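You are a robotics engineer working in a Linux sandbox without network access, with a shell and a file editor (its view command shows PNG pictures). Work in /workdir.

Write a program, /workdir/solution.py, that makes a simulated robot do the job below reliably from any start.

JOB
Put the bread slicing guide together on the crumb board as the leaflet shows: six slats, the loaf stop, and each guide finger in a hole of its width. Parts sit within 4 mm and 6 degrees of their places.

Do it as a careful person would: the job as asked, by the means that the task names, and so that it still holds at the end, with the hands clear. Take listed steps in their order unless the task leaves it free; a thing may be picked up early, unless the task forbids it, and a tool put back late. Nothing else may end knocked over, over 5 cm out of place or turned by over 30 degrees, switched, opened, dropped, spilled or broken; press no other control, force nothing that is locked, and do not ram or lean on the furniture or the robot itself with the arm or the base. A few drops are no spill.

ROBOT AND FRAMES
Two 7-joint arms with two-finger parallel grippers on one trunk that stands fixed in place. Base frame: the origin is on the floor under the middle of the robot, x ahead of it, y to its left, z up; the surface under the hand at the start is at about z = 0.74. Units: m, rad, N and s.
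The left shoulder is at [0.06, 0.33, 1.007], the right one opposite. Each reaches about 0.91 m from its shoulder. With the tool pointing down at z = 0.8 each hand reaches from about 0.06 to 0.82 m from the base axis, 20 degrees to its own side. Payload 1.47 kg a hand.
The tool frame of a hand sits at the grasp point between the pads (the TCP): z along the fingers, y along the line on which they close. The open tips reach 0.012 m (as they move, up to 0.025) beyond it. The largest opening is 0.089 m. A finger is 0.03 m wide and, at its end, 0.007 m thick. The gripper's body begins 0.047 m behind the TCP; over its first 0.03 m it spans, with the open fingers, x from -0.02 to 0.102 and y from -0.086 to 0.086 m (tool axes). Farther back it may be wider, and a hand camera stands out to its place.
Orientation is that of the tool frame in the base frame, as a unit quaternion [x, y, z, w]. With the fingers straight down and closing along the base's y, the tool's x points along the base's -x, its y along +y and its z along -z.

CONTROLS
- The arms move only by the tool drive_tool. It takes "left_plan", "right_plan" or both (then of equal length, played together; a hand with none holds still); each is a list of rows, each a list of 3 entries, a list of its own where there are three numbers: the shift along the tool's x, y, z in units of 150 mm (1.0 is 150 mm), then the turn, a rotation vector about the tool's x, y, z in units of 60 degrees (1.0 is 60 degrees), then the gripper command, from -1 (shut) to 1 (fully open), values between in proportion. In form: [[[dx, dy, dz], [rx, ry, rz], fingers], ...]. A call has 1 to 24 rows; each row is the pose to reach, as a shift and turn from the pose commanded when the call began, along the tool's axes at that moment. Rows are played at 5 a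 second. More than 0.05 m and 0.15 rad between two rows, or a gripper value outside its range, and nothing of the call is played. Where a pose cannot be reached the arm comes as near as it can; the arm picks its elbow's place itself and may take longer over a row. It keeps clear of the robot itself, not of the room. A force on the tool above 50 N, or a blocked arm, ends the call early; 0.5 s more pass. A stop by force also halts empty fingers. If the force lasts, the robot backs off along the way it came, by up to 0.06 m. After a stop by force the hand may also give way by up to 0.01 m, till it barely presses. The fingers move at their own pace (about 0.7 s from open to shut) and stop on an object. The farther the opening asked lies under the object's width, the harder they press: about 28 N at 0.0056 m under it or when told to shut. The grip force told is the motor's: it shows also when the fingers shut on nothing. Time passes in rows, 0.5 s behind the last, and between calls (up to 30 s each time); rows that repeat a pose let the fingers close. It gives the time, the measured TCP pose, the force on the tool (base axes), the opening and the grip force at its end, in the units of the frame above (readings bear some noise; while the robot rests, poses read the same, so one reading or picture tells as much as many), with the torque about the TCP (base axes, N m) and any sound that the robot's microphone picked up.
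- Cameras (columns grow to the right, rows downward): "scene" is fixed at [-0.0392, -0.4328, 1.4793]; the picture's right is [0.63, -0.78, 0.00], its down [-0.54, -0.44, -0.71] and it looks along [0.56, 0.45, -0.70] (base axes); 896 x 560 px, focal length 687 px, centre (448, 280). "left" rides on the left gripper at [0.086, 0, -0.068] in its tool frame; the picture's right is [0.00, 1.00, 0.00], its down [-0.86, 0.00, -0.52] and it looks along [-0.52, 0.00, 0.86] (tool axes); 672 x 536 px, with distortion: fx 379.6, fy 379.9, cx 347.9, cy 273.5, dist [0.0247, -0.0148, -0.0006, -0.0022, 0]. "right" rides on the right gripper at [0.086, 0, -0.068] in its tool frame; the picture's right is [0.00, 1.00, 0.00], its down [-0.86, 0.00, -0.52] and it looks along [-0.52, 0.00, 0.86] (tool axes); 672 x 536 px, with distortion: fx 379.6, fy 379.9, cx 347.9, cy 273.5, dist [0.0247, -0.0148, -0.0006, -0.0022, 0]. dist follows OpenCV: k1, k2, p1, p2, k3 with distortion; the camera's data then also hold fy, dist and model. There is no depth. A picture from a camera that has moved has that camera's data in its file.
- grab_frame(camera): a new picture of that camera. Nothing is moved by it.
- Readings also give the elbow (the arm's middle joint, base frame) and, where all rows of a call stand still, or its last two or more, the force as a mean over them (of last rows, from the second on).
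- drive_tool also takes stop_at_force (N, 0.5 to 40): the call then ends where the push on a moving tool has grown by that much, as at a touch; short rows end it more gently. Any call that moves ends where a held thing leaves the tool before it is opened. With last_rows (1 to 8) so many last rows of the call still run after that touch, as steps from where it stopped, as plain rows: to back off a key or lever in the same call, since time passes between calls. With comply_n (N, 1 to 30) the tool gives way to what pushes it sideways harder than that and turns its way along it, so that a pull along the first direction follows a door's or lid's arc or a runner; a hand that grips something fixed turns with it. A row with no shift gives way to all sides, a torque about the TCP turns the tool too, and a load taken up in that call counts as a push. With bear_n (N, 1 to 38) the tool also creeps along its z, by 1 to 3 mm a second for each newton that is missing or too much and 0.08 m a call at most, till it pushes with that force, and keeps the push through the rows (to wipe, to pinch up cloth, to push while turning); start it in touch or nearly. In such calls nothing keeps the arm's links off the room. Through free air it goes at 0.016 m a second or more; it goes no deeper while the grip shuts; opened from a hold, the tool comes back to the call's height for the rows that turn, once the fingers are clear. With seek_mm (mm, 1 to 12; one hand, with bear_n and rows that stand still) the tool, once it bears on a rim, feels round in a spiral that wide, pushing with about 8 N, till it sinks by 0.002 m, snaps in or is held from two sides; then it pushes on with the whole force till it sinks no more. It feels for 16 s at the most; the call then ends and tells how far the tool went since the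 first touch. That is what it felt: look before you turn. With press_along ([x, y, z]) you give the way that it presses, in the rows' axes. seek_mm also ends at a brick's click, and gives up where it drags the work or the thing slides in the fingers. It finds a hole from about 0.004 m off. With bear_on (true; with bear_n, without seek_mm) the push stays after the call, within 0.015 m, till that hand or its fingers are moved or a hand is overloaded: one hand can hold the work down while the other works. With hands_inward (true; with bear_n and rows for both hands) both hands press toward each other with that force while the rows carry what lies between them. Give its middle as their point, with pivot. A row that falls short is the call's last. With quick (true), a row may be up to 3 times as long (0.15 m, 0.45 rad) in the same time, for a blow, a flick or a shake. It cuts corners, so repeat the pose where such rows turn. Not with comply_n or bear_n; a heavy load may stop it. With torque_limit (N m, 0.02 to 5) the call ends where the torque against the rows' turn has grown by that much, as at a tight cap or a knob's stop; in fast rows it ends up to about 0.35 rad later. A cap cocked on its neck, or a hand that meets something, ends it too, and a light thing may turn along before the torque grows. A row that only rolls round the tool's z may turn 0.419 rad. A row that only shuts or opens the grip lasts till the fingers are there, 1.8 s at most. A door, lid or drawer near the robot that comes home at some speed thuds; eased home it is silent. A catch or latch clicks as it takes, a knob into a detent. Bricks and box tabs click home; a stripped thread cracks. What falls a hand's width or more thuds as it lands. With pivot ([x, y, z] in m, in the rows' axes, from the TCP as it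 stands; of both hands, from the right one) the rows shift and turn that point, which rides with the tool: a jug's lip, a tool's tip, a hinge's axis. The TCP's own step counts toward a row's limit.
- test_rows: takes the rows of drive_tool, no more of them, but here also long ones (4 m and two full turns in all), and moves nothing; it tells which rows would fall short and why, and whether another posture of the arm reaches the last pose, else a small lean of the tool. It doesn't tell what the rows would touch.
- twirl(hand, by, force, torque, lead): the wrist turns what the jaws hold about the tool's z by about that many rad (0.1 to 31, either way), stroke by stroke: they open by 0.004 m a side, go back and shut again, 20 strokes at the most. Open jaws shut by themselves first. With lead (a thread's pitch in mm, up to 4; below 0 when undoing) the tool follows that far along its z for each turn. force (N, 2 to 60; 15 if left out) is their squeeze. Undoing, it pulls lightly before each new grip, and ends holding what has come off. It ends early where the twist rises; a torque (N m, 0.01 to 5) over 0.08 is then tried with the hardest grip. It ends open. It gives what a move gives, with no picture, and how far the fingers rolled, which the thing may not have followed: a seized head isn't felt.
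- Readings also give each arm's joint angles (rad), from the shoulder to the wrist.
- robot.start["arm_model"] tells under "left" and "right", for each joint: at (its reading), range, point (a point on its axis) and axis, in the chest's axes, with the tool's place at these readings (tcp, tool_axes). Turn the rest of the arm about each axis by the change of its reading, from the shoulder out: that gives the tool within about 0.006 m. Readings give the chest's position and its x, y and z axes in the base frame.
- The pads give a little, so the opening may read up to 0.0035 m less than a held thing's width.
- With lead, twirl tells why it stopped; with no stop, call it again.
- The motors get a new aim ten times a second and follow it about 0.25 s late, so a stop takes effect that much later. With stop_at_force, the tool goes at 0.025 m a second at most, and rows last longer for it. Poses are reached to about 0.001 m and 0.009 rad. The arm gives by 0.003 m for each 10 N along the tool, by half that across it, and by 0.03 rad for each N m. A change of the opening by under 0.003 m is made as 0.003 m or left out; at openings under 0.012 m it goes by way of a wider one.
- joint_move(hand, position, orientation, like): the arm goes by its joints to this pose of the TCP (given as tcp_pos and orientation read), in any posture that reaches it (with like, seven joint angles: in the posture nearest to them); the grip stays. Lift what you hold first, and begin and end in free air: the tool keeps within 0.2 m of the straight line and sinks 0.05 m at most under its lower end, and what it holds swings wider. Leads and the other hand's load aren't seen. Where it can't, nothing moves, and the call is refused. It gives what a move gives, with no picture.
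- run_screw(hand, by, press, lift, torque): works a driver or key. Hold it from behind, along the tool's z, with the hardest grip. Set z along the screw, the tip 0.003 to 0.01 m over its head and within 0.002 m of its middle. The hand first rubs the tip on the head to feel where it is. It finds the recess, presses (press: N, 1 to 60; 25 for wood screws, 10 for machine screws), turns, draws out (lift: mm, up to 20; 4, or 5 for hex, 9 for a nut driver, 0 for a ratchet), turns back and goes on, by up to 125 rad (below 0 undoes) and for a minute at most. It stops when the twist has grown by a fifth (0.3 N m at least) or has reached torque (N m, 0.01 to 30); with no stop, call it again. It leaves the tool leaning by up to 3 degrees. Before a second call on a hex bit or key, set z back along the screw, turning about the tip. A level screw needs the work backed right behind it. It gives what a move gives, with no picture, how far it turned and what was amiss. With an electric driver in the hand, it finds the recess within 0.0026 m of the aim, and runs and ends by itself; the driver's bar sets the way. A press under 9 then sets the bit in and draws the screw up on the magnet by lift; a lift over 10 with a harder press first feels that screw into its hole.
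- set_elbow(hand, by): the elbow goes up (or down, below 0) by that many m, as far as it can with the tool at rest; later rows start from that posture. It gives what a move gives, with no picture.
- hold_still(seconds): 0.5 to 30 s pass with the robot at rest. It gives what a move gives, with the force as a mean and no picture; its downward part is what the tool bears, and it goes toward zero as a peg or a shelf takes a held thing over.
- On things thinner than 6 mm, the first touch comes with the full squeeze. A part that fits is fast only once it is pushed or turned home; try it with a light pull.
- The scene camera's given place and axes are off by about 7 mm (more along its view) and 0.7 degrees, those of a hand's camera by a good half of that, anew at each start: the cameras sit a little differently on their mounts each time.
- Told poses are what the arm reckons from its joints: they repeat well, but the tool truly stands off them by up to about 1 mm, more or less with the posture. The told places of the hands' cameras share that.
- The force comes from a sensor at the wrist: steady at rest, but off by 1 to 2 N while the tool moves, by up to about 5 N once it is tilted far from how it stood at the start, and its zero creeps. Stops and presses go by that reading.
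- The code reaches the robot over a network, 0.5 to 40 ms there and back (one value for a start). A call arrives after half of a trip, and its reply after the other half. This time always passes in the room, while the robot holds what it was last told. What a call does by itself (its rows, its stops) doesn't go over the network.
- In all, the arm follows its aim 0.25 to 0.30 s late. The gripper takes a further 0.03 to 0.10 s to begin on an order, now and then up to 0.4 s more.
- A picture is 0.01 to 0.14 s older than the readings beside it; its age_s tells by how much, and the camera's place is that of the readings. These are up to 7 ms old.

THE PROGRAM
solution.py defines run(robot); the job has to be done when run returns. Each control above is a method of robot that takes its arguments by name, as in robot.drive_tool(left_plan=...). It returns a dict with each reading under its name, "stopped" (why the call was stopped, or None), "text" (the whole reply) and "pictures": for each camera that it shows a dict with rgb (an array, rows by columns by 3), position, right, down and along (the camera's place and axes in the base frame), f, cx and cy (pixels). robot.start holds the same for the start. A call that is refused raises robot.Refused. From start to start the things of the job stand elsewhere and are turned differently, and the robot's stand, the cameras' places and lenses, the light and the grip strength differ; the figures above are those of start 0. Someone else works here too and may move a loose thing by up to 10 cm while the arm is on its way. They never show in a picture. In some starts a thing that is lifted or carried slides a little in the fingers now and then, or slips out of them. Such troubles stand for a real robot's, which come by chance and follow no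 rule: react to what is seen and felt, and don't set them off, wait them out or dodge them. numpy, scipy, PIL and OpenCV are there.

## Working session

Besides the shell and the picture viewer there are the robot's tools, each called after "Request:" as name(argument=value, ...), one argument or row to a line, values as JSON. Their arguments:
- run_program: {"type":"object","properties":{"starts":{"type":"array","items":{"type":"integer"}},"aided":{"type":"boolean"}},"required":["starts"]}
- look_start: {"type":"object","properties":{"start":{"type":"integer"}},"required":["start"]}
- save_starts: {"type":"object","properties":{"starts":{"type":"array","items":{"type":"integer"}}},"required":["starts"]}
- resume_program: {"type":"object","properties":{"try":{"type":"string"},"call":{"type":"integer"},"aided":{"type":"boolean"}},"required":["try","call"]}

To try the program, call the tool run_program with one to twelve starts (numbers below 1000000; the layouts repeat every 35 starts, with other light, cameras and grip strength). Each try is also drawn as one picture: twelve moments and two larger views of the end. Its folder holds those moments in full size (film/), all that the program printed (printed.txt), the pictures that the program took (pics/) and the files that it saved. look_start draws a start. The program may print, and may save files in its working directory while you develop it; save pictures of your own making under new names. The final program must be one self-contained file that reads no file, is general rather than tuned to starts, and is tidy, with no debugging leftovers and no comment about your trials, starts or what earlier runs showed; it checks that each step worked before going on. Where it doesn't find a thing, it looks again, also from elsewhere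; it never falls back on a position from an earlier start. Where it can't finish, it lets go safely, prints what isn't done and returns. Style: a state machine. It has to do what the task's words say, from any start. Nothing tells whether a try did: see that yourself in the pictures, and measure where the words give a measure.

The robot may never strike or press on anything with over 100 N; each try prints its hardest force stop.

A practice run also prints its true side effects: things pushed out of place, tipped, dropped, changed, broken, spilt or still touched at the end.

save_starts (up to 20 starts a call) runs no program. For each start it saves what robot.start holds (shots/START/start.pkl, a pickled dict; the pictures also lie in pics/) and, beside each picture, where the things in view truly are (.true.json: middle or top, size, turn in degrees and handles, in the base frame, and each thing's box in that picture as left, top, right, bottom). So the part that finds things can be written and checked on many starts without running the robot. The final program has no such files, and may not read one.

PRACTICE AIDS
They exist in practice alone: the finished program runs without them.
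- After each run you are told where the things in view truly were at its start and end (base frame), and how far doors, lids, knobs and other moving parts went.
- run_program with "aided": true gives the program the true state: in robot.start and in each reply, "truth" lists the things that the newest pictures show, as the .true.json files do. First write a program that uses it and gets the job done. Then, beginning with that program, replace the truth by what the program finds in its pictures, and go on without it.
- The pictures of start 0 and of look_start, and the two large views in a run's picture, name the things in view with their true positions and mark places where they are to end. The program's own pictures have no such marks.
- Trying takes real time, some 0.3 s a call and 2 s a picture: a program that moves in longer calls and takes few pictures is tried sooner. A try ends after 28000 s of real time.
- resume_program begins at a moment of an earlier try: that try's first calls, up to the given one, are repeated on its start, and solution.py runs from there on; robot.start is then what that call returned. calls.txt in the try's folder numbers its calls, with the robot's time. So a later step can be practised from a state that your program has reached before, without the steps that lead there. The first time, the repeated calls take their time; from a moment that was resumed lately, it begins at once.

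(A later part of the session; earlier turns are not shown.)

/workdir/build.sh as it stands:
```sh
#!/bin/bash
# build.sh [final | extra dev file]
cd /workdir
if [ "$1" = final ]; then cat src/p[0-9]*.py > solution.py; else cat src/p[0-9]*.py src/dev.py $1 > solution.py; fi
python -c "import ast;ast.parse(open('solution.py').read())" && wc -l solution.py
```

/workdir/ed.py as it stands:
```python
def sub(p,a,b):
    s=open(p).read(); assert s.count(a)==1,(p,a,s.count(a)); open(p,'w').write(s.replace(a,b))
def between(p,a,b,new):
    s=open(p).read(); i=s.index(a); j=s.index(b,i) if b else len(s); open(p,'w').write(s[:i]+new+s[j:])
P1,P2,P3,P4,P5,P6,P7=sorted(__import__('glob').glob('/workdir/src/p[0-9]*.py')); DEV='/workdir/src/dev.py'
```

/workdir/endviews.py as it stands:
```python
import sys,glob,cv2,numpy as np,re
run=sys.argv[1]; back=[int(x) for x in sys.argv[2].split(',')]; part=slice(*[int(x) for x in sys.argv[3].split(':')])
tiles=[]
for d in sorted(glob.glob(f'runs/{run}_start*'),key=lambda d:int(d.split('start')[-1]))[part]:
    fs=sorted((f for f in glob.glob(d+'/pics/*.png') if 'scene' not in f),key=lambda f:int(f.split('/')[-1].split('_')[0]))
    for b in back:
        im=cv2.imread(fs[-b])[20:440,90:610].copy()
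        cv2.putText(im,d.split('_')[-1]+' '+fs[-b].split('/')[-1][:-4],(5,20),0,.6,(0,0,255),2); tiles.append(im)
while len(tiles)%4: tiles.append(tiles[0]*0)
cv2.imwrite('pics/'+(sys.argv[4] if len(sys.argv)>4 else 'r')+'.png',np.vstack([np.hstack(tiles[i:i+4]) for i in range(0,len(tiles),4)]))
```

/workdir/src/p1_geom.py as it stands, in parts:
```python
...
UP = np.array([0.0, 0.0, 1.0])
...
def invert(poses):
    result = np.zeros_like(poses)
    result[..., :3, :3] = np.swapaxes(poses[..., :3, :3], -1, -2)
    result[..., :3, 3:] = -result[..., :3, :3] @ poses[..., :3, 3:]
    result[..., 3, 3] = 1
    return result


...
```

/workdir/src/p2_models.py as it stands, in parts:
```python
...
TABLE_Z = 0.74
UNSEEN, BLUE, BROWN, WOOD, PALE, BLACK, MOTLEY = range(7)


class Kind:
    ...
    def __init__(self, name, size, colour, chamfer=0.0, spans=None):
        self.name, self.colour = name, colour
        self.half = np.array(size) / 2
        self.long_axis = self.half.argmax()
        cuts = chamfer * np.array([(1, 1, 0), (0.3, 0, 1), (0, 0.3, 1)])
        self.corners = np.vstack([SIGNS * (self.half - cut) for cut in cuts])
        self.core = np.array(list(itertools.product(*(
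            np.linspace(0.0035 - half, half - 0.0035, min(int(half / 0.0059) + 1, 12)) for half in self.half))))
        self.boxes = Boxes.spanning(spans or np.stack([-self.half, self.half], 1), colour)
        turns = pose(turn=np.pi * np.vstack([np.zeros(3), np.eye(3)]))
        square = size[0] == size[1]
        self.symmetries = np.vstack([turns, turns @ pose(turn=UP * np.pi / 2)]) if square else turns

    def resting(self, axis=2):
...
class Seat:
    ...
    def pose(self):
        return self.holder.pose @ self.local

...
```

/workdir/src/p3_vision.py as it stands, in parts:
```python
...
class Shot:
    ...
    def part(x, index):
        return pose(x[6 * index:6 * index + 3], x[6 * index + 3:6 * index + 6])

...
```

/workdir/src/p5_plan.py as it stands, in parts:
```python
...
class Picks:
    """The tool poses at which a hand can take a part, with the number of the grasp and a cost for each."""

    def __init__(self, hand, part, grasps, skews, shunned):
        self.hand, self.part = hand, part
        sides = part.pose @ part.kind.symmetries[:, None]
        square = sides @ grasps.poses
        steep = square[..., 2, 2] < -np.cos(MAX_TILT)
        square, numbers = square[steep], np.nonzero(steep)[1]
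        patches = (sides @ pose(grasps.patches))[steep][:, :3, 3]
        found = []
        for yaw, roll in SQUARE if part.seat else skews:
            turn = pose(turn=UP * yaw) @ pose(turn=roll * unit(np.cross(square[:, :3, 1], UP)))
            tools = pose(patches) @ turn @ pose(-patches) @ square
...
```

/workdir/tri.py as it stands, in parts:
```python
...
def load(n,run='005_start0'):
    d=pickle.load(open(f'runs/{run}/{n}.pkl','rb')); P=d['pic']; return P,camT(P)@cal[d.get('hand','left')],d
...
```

View /workdir/pics/e1.png

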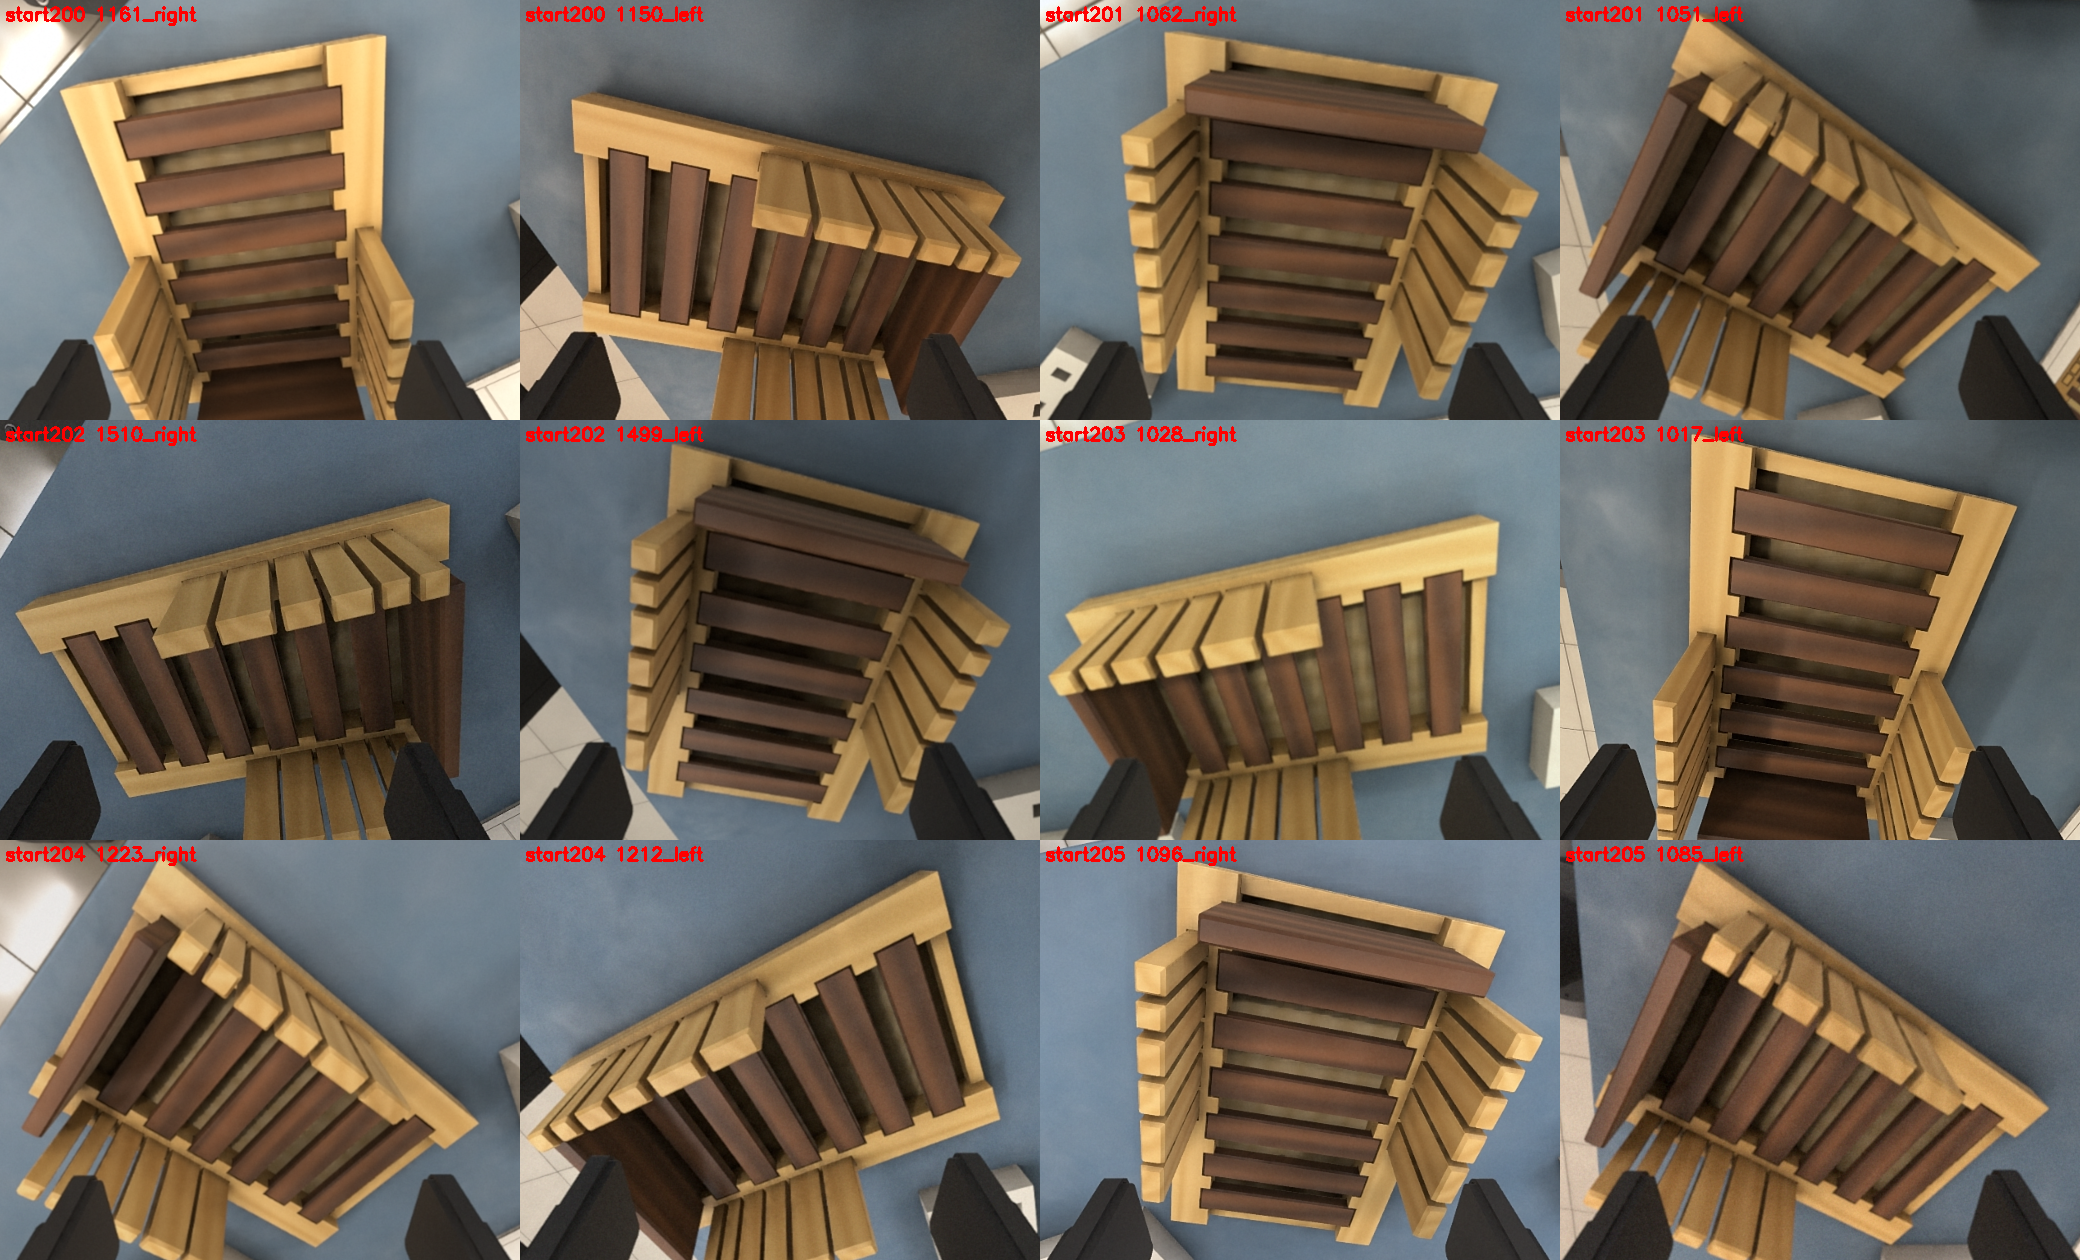

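View /workdir/pics/e2.png

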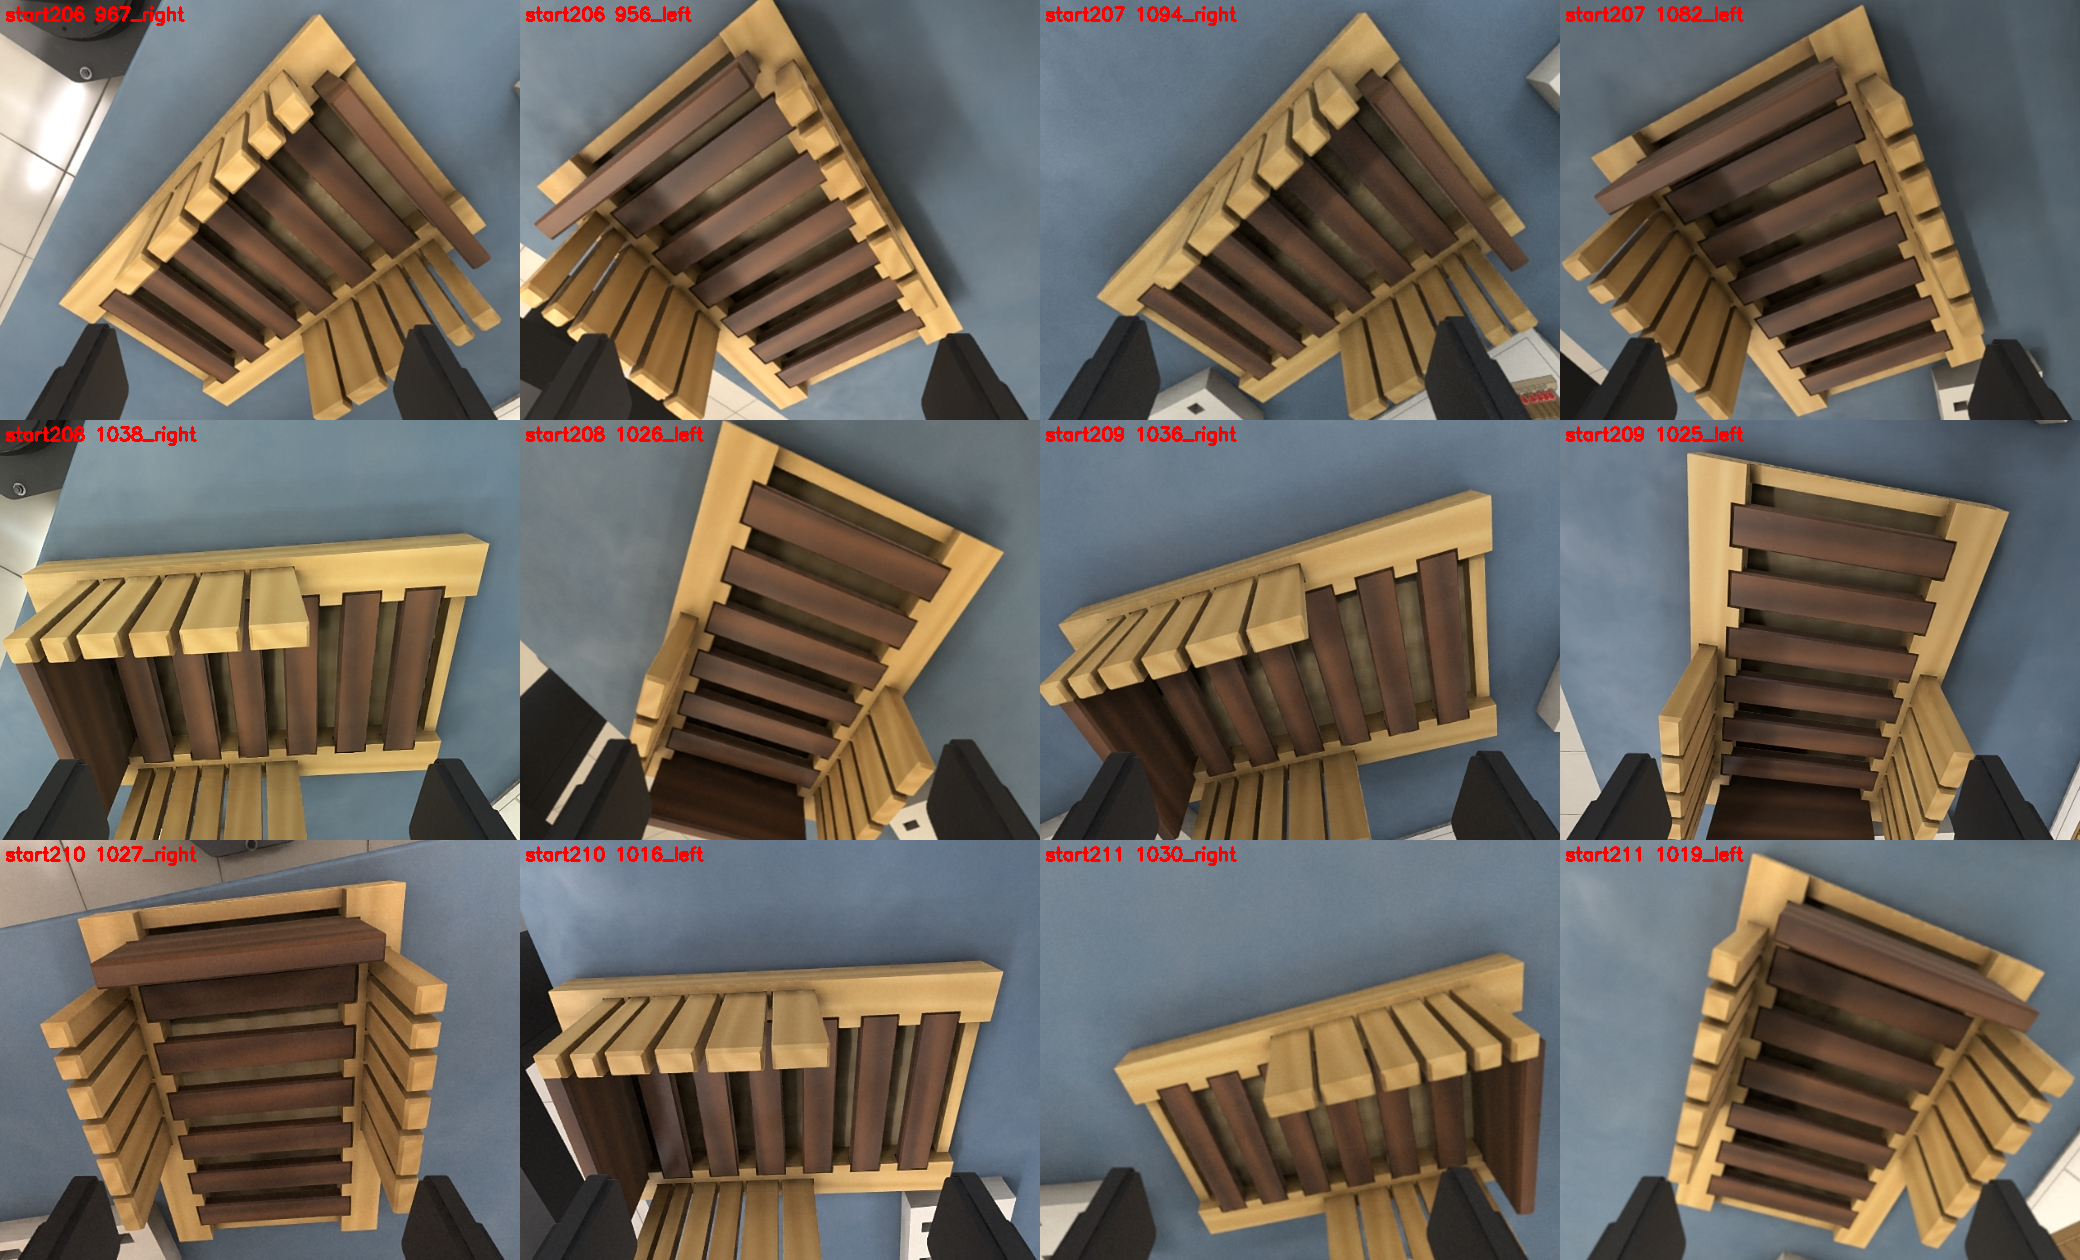

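```bash
cd /workdir; python - <<'EOF'
import json
for t in json.load(open('shots/0/pics/000_scene.true.json'))['things']:
    if 'finger' in t['name']: print(t); 
EOF
cat t10.py; grep -n symmetries src/*.py
```

```text
{'name': 'narrow guide finger', 'centre': [0.589, -0.232, 0.798], 'size': [0.012, 0.012, 0.105], 'yaw': -89.0, 'tilt': 0, 'foot_top_z': [0.746, 0.851], 'box': [618, 280, 638, 332]}
{'name': 'narrow guide finger', 'centre': [0.532, -0.173, 0.798], 'size': [0.012, 0.012, 0.105], 'yaw': -89.0, 'tilt': 0, 'foot_top_z': [0.746, 0.851], 'box': [554, 284, 574, 336]}
{'name': 'medium guide finger', 'centre': [0.588, -0.172, 0.798], 'size': [0.018, 0.012, 0.105], 'yaw': -89.0, 'tilt': 0, 'foot_top_z': [0.746, 0.851], 'box': [574, 263, 597, 312]}
{'name': 'medium guide finger', 'centre': [0.591, -0.292, 0.798], 'size': [0.018, 0.012, 0.105], 'yaw': -89.0, 'tilt': 0, 'foot_top_z': [0.746, 0.851], 'box': [659, 302, 684, 354]}
{'name': 'wide guide finger', 'centre': [0.535, -0.293, 0.798], 'size': [0.026, 0.012, 0.105], 'yaw': -89.0, 'tilt': 0, 'foot_top_z': [0.746, 0.851], 'box': [630, 326, 667, 384]}
{'name': 'wide guide finger', 'centre': [0.533, -0.233, 0.798], 'size': [0.026, 0.012, 0.105], 'yaw': -89.0, 'tilt': 0, 'foot_top_z': [0.746, 0.851], 'box': [589, 303, 622, 360]}
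{'name': 'narrow guide finger', 'centre': [0.484, 0.278, 0.798], 'size': [0.012, 0.012, 0.105], 'yaw': -92.0, 'tilt': 0, 'foot_top_z': [0.746, 0.851], 'box': [291, 167, 310, 216]}
{'name': 'narrow guide finger', 'centre': [0.54, 0.277, 0.798], 'size': [0.012, 0.012, 0.105], 'yaw': -92.0, 'tilt': 0, 'foot_top_z': [0.746, 0.851], 'box': [319, 151, 336, 199]}
from off import *
t=time.time()
for n in map(int,sys.argv[1:]):
    sc,hands=true_scene(n); t=time.time(); o=[]
    while sc.open_seats() and len(o)<30:
        try: m=Planner(sc,hands).next_move(False)
        except Setback as e: o.append('FAIL '+str([(s.kind.name,s.step) for s in sc.due_seats()])+str([p.position[:2].round(3) for p in sc.spare_parts() if p.kind in [s.kind for s in sc.due_seats()]])); break
        pick=m.part.pose@m.pick; lean=np.degrees(np.arccos(-(m.seat.pose@m.grasp)[2,2].clip(-1,1)))
        skew=min(difference(m.pick,s@m.grasp)[1] for s in m.part.kind.symmetries)
        o.append('%s%s%.0f'%(m.part.kind.name[0],m.hand.name[0].upper(),lean)+('*%.0f'%np.degrees(skew) if skew>.01 else '')+('' if m.seat.step else '(relay%d)'%m.seat.hold[1]))
        m.part.pose,m.part.seat=m.seat.pose,(m.seat if m.seat.holder is not TABLE else None)
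    print(n,'%.0fs'%(time.time()-t),*o,flush=True)
src/dev.py:76:            x += ' skew %.0f' % np.degrees(min(difference(m.pick, s @ m.grasp)[1] for s in m.part.kind.symmetries))
src/p2_models.py:26:        self.symmetries = np.vstack([turns, turns @ pose(turn=UP * np.pi / 2)]) if square else turns
src/p2_models.py:112:        distances, angles = difference(self.pose, part.pose @ part.kind.symmetries)
src/p5_plan.py:171:        sides = part.pose @ part.kind.symmetries[:, None]
src/p5_plan.py:398:        others, grasps = self.scene.obstacles(hand), part.kind.symmetries @ invert(hand.load.pose)
```

```bash
cd /workdir && (python t10.py $(seq 0 2 34) > a.txt 2>&1 & python t10.py $(seq 1 2 34) > b.txt 2>&1; wait); cat a.txt b.txt | sort -n > plan_v7.txt; cat plan_v7.txt | cut -c1-220
```

```text
0 8s sL0 sL10 sR10 sL10 sR10 sR10 lL0 wR0 wR0 mR0 mR0 nR0 nR0 wL0 wL0 mL0 mL0 nL0 nL0
1 5s sL0 sL10 sL10 sL10 sL10 sR10 lL20*10 wL0 mL0 mL0 wL0 nL0 nL0 wR0 wR10 mR20 mR30 nR30 nL20
2 4s sL0 sL10 sL10 sR10 sL10 sR10 lL10 wR0 wL0 mL0 mL0 nL0 nL0 wR0 wL0 mR0 mR0 nR0 nR0
3 4s sL0 sL10 sR10 sR10 sL10 sL10 lL10 mL0 mL0 wL0 wR0 nL0 nL0 wR0 wL0 mR0 mR0 nR0 nR0
4 4s sL0 sL10 sL10 sL0 sL10 sL10 lL0 wR0 wR0 mR0 mR0 nR0 nR0 wL0 wL0 mL0 mL0 nL0 nL0
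5 4s sR0 sL10 sR50 sL10 sR10 sL40*10 lR0 wR0 wR0 mL0 mL0 nL0 nL0 wL0 wL0 mR0 mR0 nR0 nR0
6 4s sR0 sL10 sR10 sL10 sR20*50 sL50*40 lR40 wL0 wL0 mL0 mL0 nL0 nL0 wR0 wR0 mR0 mR0 nR0 nR0
7 3s sL0 sL10 sL10 sL10 sL10 sR10 lL20 wR0 wR0 mR0 mR0 nR0 nR0 wL0 mL0 wL0 mL0 nL0 nL10
8 6s sL0 sL10 sL10 sR10 sL10 sL10 lL0 wL0 wL0 mL0 mL0 nL0 nL0 wR0 wR0 mR0 mR0 nR0 nR0
9 26s sL0 sL10 sL10 sR10 sL10 sR20*40(relay2) sL10 lL0 wL0 wL0 mL0 mL0 nL0 nL0 wR0 wR0 mR0 mR0 nR0 nR0
10 4s sL0 sL10 sL10 sL10 sR10 sL10 lL0 wL0 wL0 mL0 mL0 nL0 nL0 wR0 wR0 mR0 mR0 nR0 nR0
11 5s sL0 sL10 sL10 sR10 sR10 sL30*20 lL50 wR10 wR20 mR40 mL20 nL20 nL20 wL0 wL0 mL0 mR10(relay2) mL0 nR0 nR10
12 4s sL0 sL10 sL10 sR10 sL10 sL10 lL0 wL0 wL0 mL0 mL0 nL0 nL0 wR0 wR0 mR0 mR0 nR0 nR0
13 6s sL0 sL10 sR10 sL10 sR10 sL10 lL10 wL0 mL0 mL0 wL0 nL0 nL0 wR0 wR0 mR0 mR0 nR0 nR10
14 5s sL0 sL10 sL10 sL10 sL10 sR40*10 lL0 wL0 mL0 wL10 mL20 nL0 nL0 wR0 wR0 mR0 mR10 nR0 nR10
15 5s sR0 sL0 sL10 sR10 sL10 sL10 lR30 wL0 mL0 wL0 mL0 nL0 nL0 wR0 wR0 mR0 mR0 nR0 nR0
16 4s sL0 sL10 sR10 sR10 sR40 sL20*10 lR20 wR0 wR0 mR0 mR0 nR0 nR0 wL0 wL0 mL0 mL0 nL0 nL0
17 7s sL0 sL10 sL10 sR10 sL10 sR10 lL0 wR0 wR0 mR0 mR0 nL0 nL0 wL0 wL0 mL0 mL0 nR0 nL0
18 6s sL0 sL10 sL10 sR10 sL10 sL10 lL0*10 wR0 wR0 mR0 mR0 nR0 nR0 wL0 wL0 mL0 mL0 nL0 nL0
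19 4s sL0 sL10 sR10 sL10 sR10 sL10 lL60 mL0 nL0 nL10 mL20 wL10 wL30 wR0 wR0 mR0 mR0 nR0 nR0
20 4s sL0 sL10 sL10 sR10 sL10 sR20 lL20 wL0 mL0 mL0 wL0 nL0 nL0 wR0 wR0 mR0 mR0 nR0 nR0
21 5s sL0 sL10 sL10 sR10 sL10 sR10 lR20 mL0 nL0 mL0 wL0 wR0 nL0 wR0 mR0 mR0 nR0 nR0 wL0
22 5s sL0 sL10 sL10 sR10 sL10 sR50 lR0 wR0 wR0 mL0 mL0 nL0 nL0 wL0 wL0 mR0 mR0 nR0 nR0
23 5s sL0 sR10 sL10 sL20 sL10 sL10 lR0 wL0 wL0 mL0 mL0 nL0 nL0 wR0 wR0 mR0 mR0 nR0 nR0
24 7s sL0 sL10 sL10 sL10 sR10 sL10 lL0 wR0 wR0 mR0 mR0 nR0 nL0 wL0 wL0 mL0 mL0 nL0 nL0
25 4s sL0 sL10 sL10 sL10 sR10 sL10 lR30 wR0 wR0 mR0 mR0 nR0 nR0 wL0 wL0 mL0 mL0 nL0 nL0
26 5s sR0 sL10 sR0 sL10 sR10 sL20 lL20*10 wL0 mL0 mR0 wL0 nL0 nR0 wR0 wR0 mR0 mL0 nR0 nL0
27 8s sL10 sR0 sL10 sL10 sR10 sR10 lL60*10 wL0 wR0 mL0 mL0 nL0 nL10 wL0 wR0 mR10(relay2) mL0 mR10(relay2) mL0 nR10 nR20
28 5s sR0 sL10 sR10 sL10 sL10 sL50 lR10 wR0 wR0 mL0 mL0 nL0 nL0 wL0 wL0 mR0 mR10 nR0 nR0
29 5s sL0 sL10 sR10 sL10 sR10 sR20 lL50 wR0 wR0 mL0 mR0 nR0 nL0 wL0 mR0 wL10(relay2) wR0 mL10(relay2) mL0 nR0 nL10
30 6s sL0 sL10 sL0 sL10 sR10 sL10 lL0 wL0 wL0 mL0 mL0 nL0 nL0 wR0 wR0 mL30 mR10(relay2) mR0 nR0 nR0
31 6s sL0 sL10 sL10 sR10 sR10 sL10 lR0 wL0 wL0 mL0 mL0 nL0 nL0 wR0 wR0 mR0 mR0 nR0 nR0
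32 5s sR0 sL10 sL10 sR10 sR10 sL10 lR0 wL0 wL0 mL0 mL0 nL0 nL0 wR0 wR0 mR0 mR0 nR0 nR0
33 5s sR0 sR40 sL0 sL10 sL10 sR10 lL20 wL0 wR0 mL0 mR0 nL0 nR0 wR0 mR0 mL10(relay2) mL0 nR0 nL10 wL10(relay2) wL0
34 4s sR0 sL10 sL10 sR10 sL10 sR10 lR10 wL0 wL0 mL0 mL0 nL0 nL0 wR0 wR0 mR0 mR0 nR0 nR0
```

```bash
cd /workdir && python - <<'EOF'
from ed import *
sub(P2,'''        turns = pose(turn=np.pi * np.vstack([np.zeros(3), np.eye(3)]))
        square = size[0] == size[1]
        self.symmetries = np.vstack([turns, turns @ pose(turn=UP * np.pi / 2)]) if square else turns
''','''        square = size[0] == size[1]
        self.symmetries = np.vstack([HALF_TURNS, HALF_TURNS @ pose(turn=UP * np.pi / 2)]) if square else HALF_TURNS
''')
sub(P2,'''UNSEEN, BLUE, BROWN, WOOD, PALE, BLACK, MOTLEY = range(7)
''','''UNSEEN, BLUE, BROWN, WOOD, PALE, BLACK, MOTLEY = range(7)
HALF_TURNS = pose(turn=np.pi * np.vstack([np.zeros(3), np.eye(3)]))
''')
sub(P5,'''    """The tool poses at which a hand can take a part, with the number of the grasp and a cost for each."""
''','''    """The tool poses at which a hand can take a part, with the number of the grasp and a cost for each.

    A square finger that still stands keeps the way round that it has, like the wider ones.
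    """
''')
sub(P5,'''        sides = part.pose @ part.kind.symmetries[:, None]
''','''        sides = part.pose @ (HALF_TURNS if abs(part.pose[2, 2]) > 0.99 else part.kind.symmetries)[:, None]
''')
sub(P5,'''part.kind.symmetries @ invert(hand.load.pose)''','''HALF_TURNS @ invert(hand.load.pose)''')
EOF
awk 'length>120' src/p*.py; (python t10.py $(seq 0 2 34) > a.txt 2>&1 & python t10.py $(seq 1 2 34) > b.txt 2>&1; wait); cat a.txt b.txt | sort -n > plan_v8.txt; cut -c1-220 plan_v8.txt | sed -E 's/ s[LR][0-9*]+(\(relay2\))?//g'
```

```text
0 8s lL0 wR0 wR0 mR0 mR0 nR0 nR0 wL0 wL0 mL0 mL0 nL0 nL0
1 5s lL20*10 wL0 mL0 mL0 wL0 nL0 nL0 wR0 wR10 mR20 mR30 nL30 nR30
2 3s lL10 wR0 wL0 mL0 mL0 nL0 nL0 wR0 wL0 mR0 mR0 nR0 nR0
3 4s lL10 mL0 mL0 wL0 wR0 nL0 nL0 wR0 wL0 mR0 mR0 nR0 nR0
4 4s lL0 wR0 wR0 mR0 mR0 nR0 nR0 wL0 wL0 mL0 mL0 nL0 nL0
5 4s lR0 wR0 wR0 mL0 mL0 nL0 nL0 wL0 wL0 mR0 mR0 nR0 nR0
6 4s lR40 wL0 wL0 mL0 mL0 nL0 nL0 wR0 wR0 mR0 mR0 nR0 nR0
7 3s lL20 wR0 wR0 mR0 mR0 nR0 nR0 wL0 mL0 wL0 mL0 nL0 nL10
8 5s lL0 wL0 wL0 mL0 mL0 nL0 nL0 wR0 wR0 mR0 mR0 nR0 nR0
9 29s lL0 wL0 wL0 mL0 mL0 nL0 nL0 wR0 wR0 mR0 mR0 nR0 nR0
10 5s lL0 wL0 wL0 mL0 mL0 nL0 nL0 wR0 wR0 mR0 mR0 nR0 nR0
11 4s lL50 wR10 wR20 mR40 mL20 nL20 nR40 wL0 wL0 mL0 mR10(relay2) mL0 nL0 nR0
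12 4s lL0 wL0 wL0 mL0 mL0 nL0 nL0 wR0 wR0 mR0 mR0 nR0 nR0
13 7s lL10 wL0 mL0 mL0 wL0 nL0 nL0 wR0 wR0 mR0 mR0 nR0 nR10
14 5s lL0 wL0 mL0 wL10 mL20 nL0 nL0 wR0 wR0 mR0 mR10 nR0 nR10
15 4s lR30 wL0 mL0 wL0 mL0 nL0 nL0 wR0 wR0 mR0 mR0 nR0 nR0
16 5s lR20 wR0 wR0 mR0 mR0 nR0 nR0 wL0 wL0 mL0 mL0 nL0 nL0
17 7s lL0 wR0 wR0 mR0 mR0 nL0 nL0 wL0 wL0 mL0 mL0 nR0 nL0
18 6s lL0*10 wR0 wR0 mR0 mR0 nR0 nR0 wL0 wL0 mL0 mL0 nL0 nL0
19 4s lL60 mL0 mL20 wL10 nL0 wL30 nL60 wR0 wR0 mR0 mR0 nR0 nR0
20 4s lL20 wL0 mL0 mL0 wL0 nL0 nL0 wR0 wR0 mR0 mR0 nR0 nR0
21 4s lR20 mL0 nL0 mL0 wL0 wR0 nL10 wR0 mR0 mR0 nR0 nR0 wL0
22 4s lR0 wR0 wR0 mL0 mL0 nL0 nL0 wL0 wL0 mR0 mR0 nR0 nR0
23 5s lR0 wL0 wL0 mL0 mL0 nL0 nL0 wR0 wR0 mR0 mR0 nR0 nR0
24 6s lL0 wR0 wR0 mR0 mR0 nR0 nL0 wL0 wL0 mL0 mL0 nL0 nL0
25 4s lR30 wR0 wR0 mR0 mR0 nR0 nR0 wL0 wL0 mL0 mL0 nL0 nL0
26 5s lL20*10 wL0 mL0 mR0 wL0 nL0 nR0 wR0 wR0 mR0 mL0 nR0 nL0
27 9s lL60*10 wL0 wR0 mL0 mL0 nL0 nL10 wL0 wR0 mR10(relay2) mL0 mR10(relay2) mL0 nR10 nR10(relay2) nL0
28 5s lR10 wR0 wR0 mL0 mL0 nL0 nL0 wL0 wL0 mR0 mR10 nR0 nR0
29 5s lL50 wR0 wR0 mL0 mR0 nR0 nL0 wL0 mR0 wL10(relay2) wR0 mL10(relay2) mL0 nR0 nL10(relay2) nL0
30 7s lL0 wL0 wL0 mL0 mL0 nL0 nL0 wR0 wR0 mL30 mR10(relay2) mR0 nR0 nR10(relay2) nL0
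31 5s lR0 wL0 wL0 mL0 mL0 nL0 nL0 wR0 wR0 mR0 mR0 nR0 nR0
32 5s lR0 wL0 wL0 mL0 mL0 nL0 nL0 wR0 wR0 mR0 mR0 nR0 nR0
33 5s lL20 wL0 wR0 mL0 mR0 nL0 nR0 wR0 mR0 mL10(relay2) mL0 nR0 wL10(relay2) wL0 nL10(relay2) nL0
34 4s lR10 wL0 wL0 mL0 mL0 nL0 nL0 wR0 wR0 mR0 mR0 nR0 nR0
```

```bash
cd /workdir && mkdir -p bak/v8 && cp src/*.py bak/v8/ && ./build.sh final
```

```text
1931 solution.py
```

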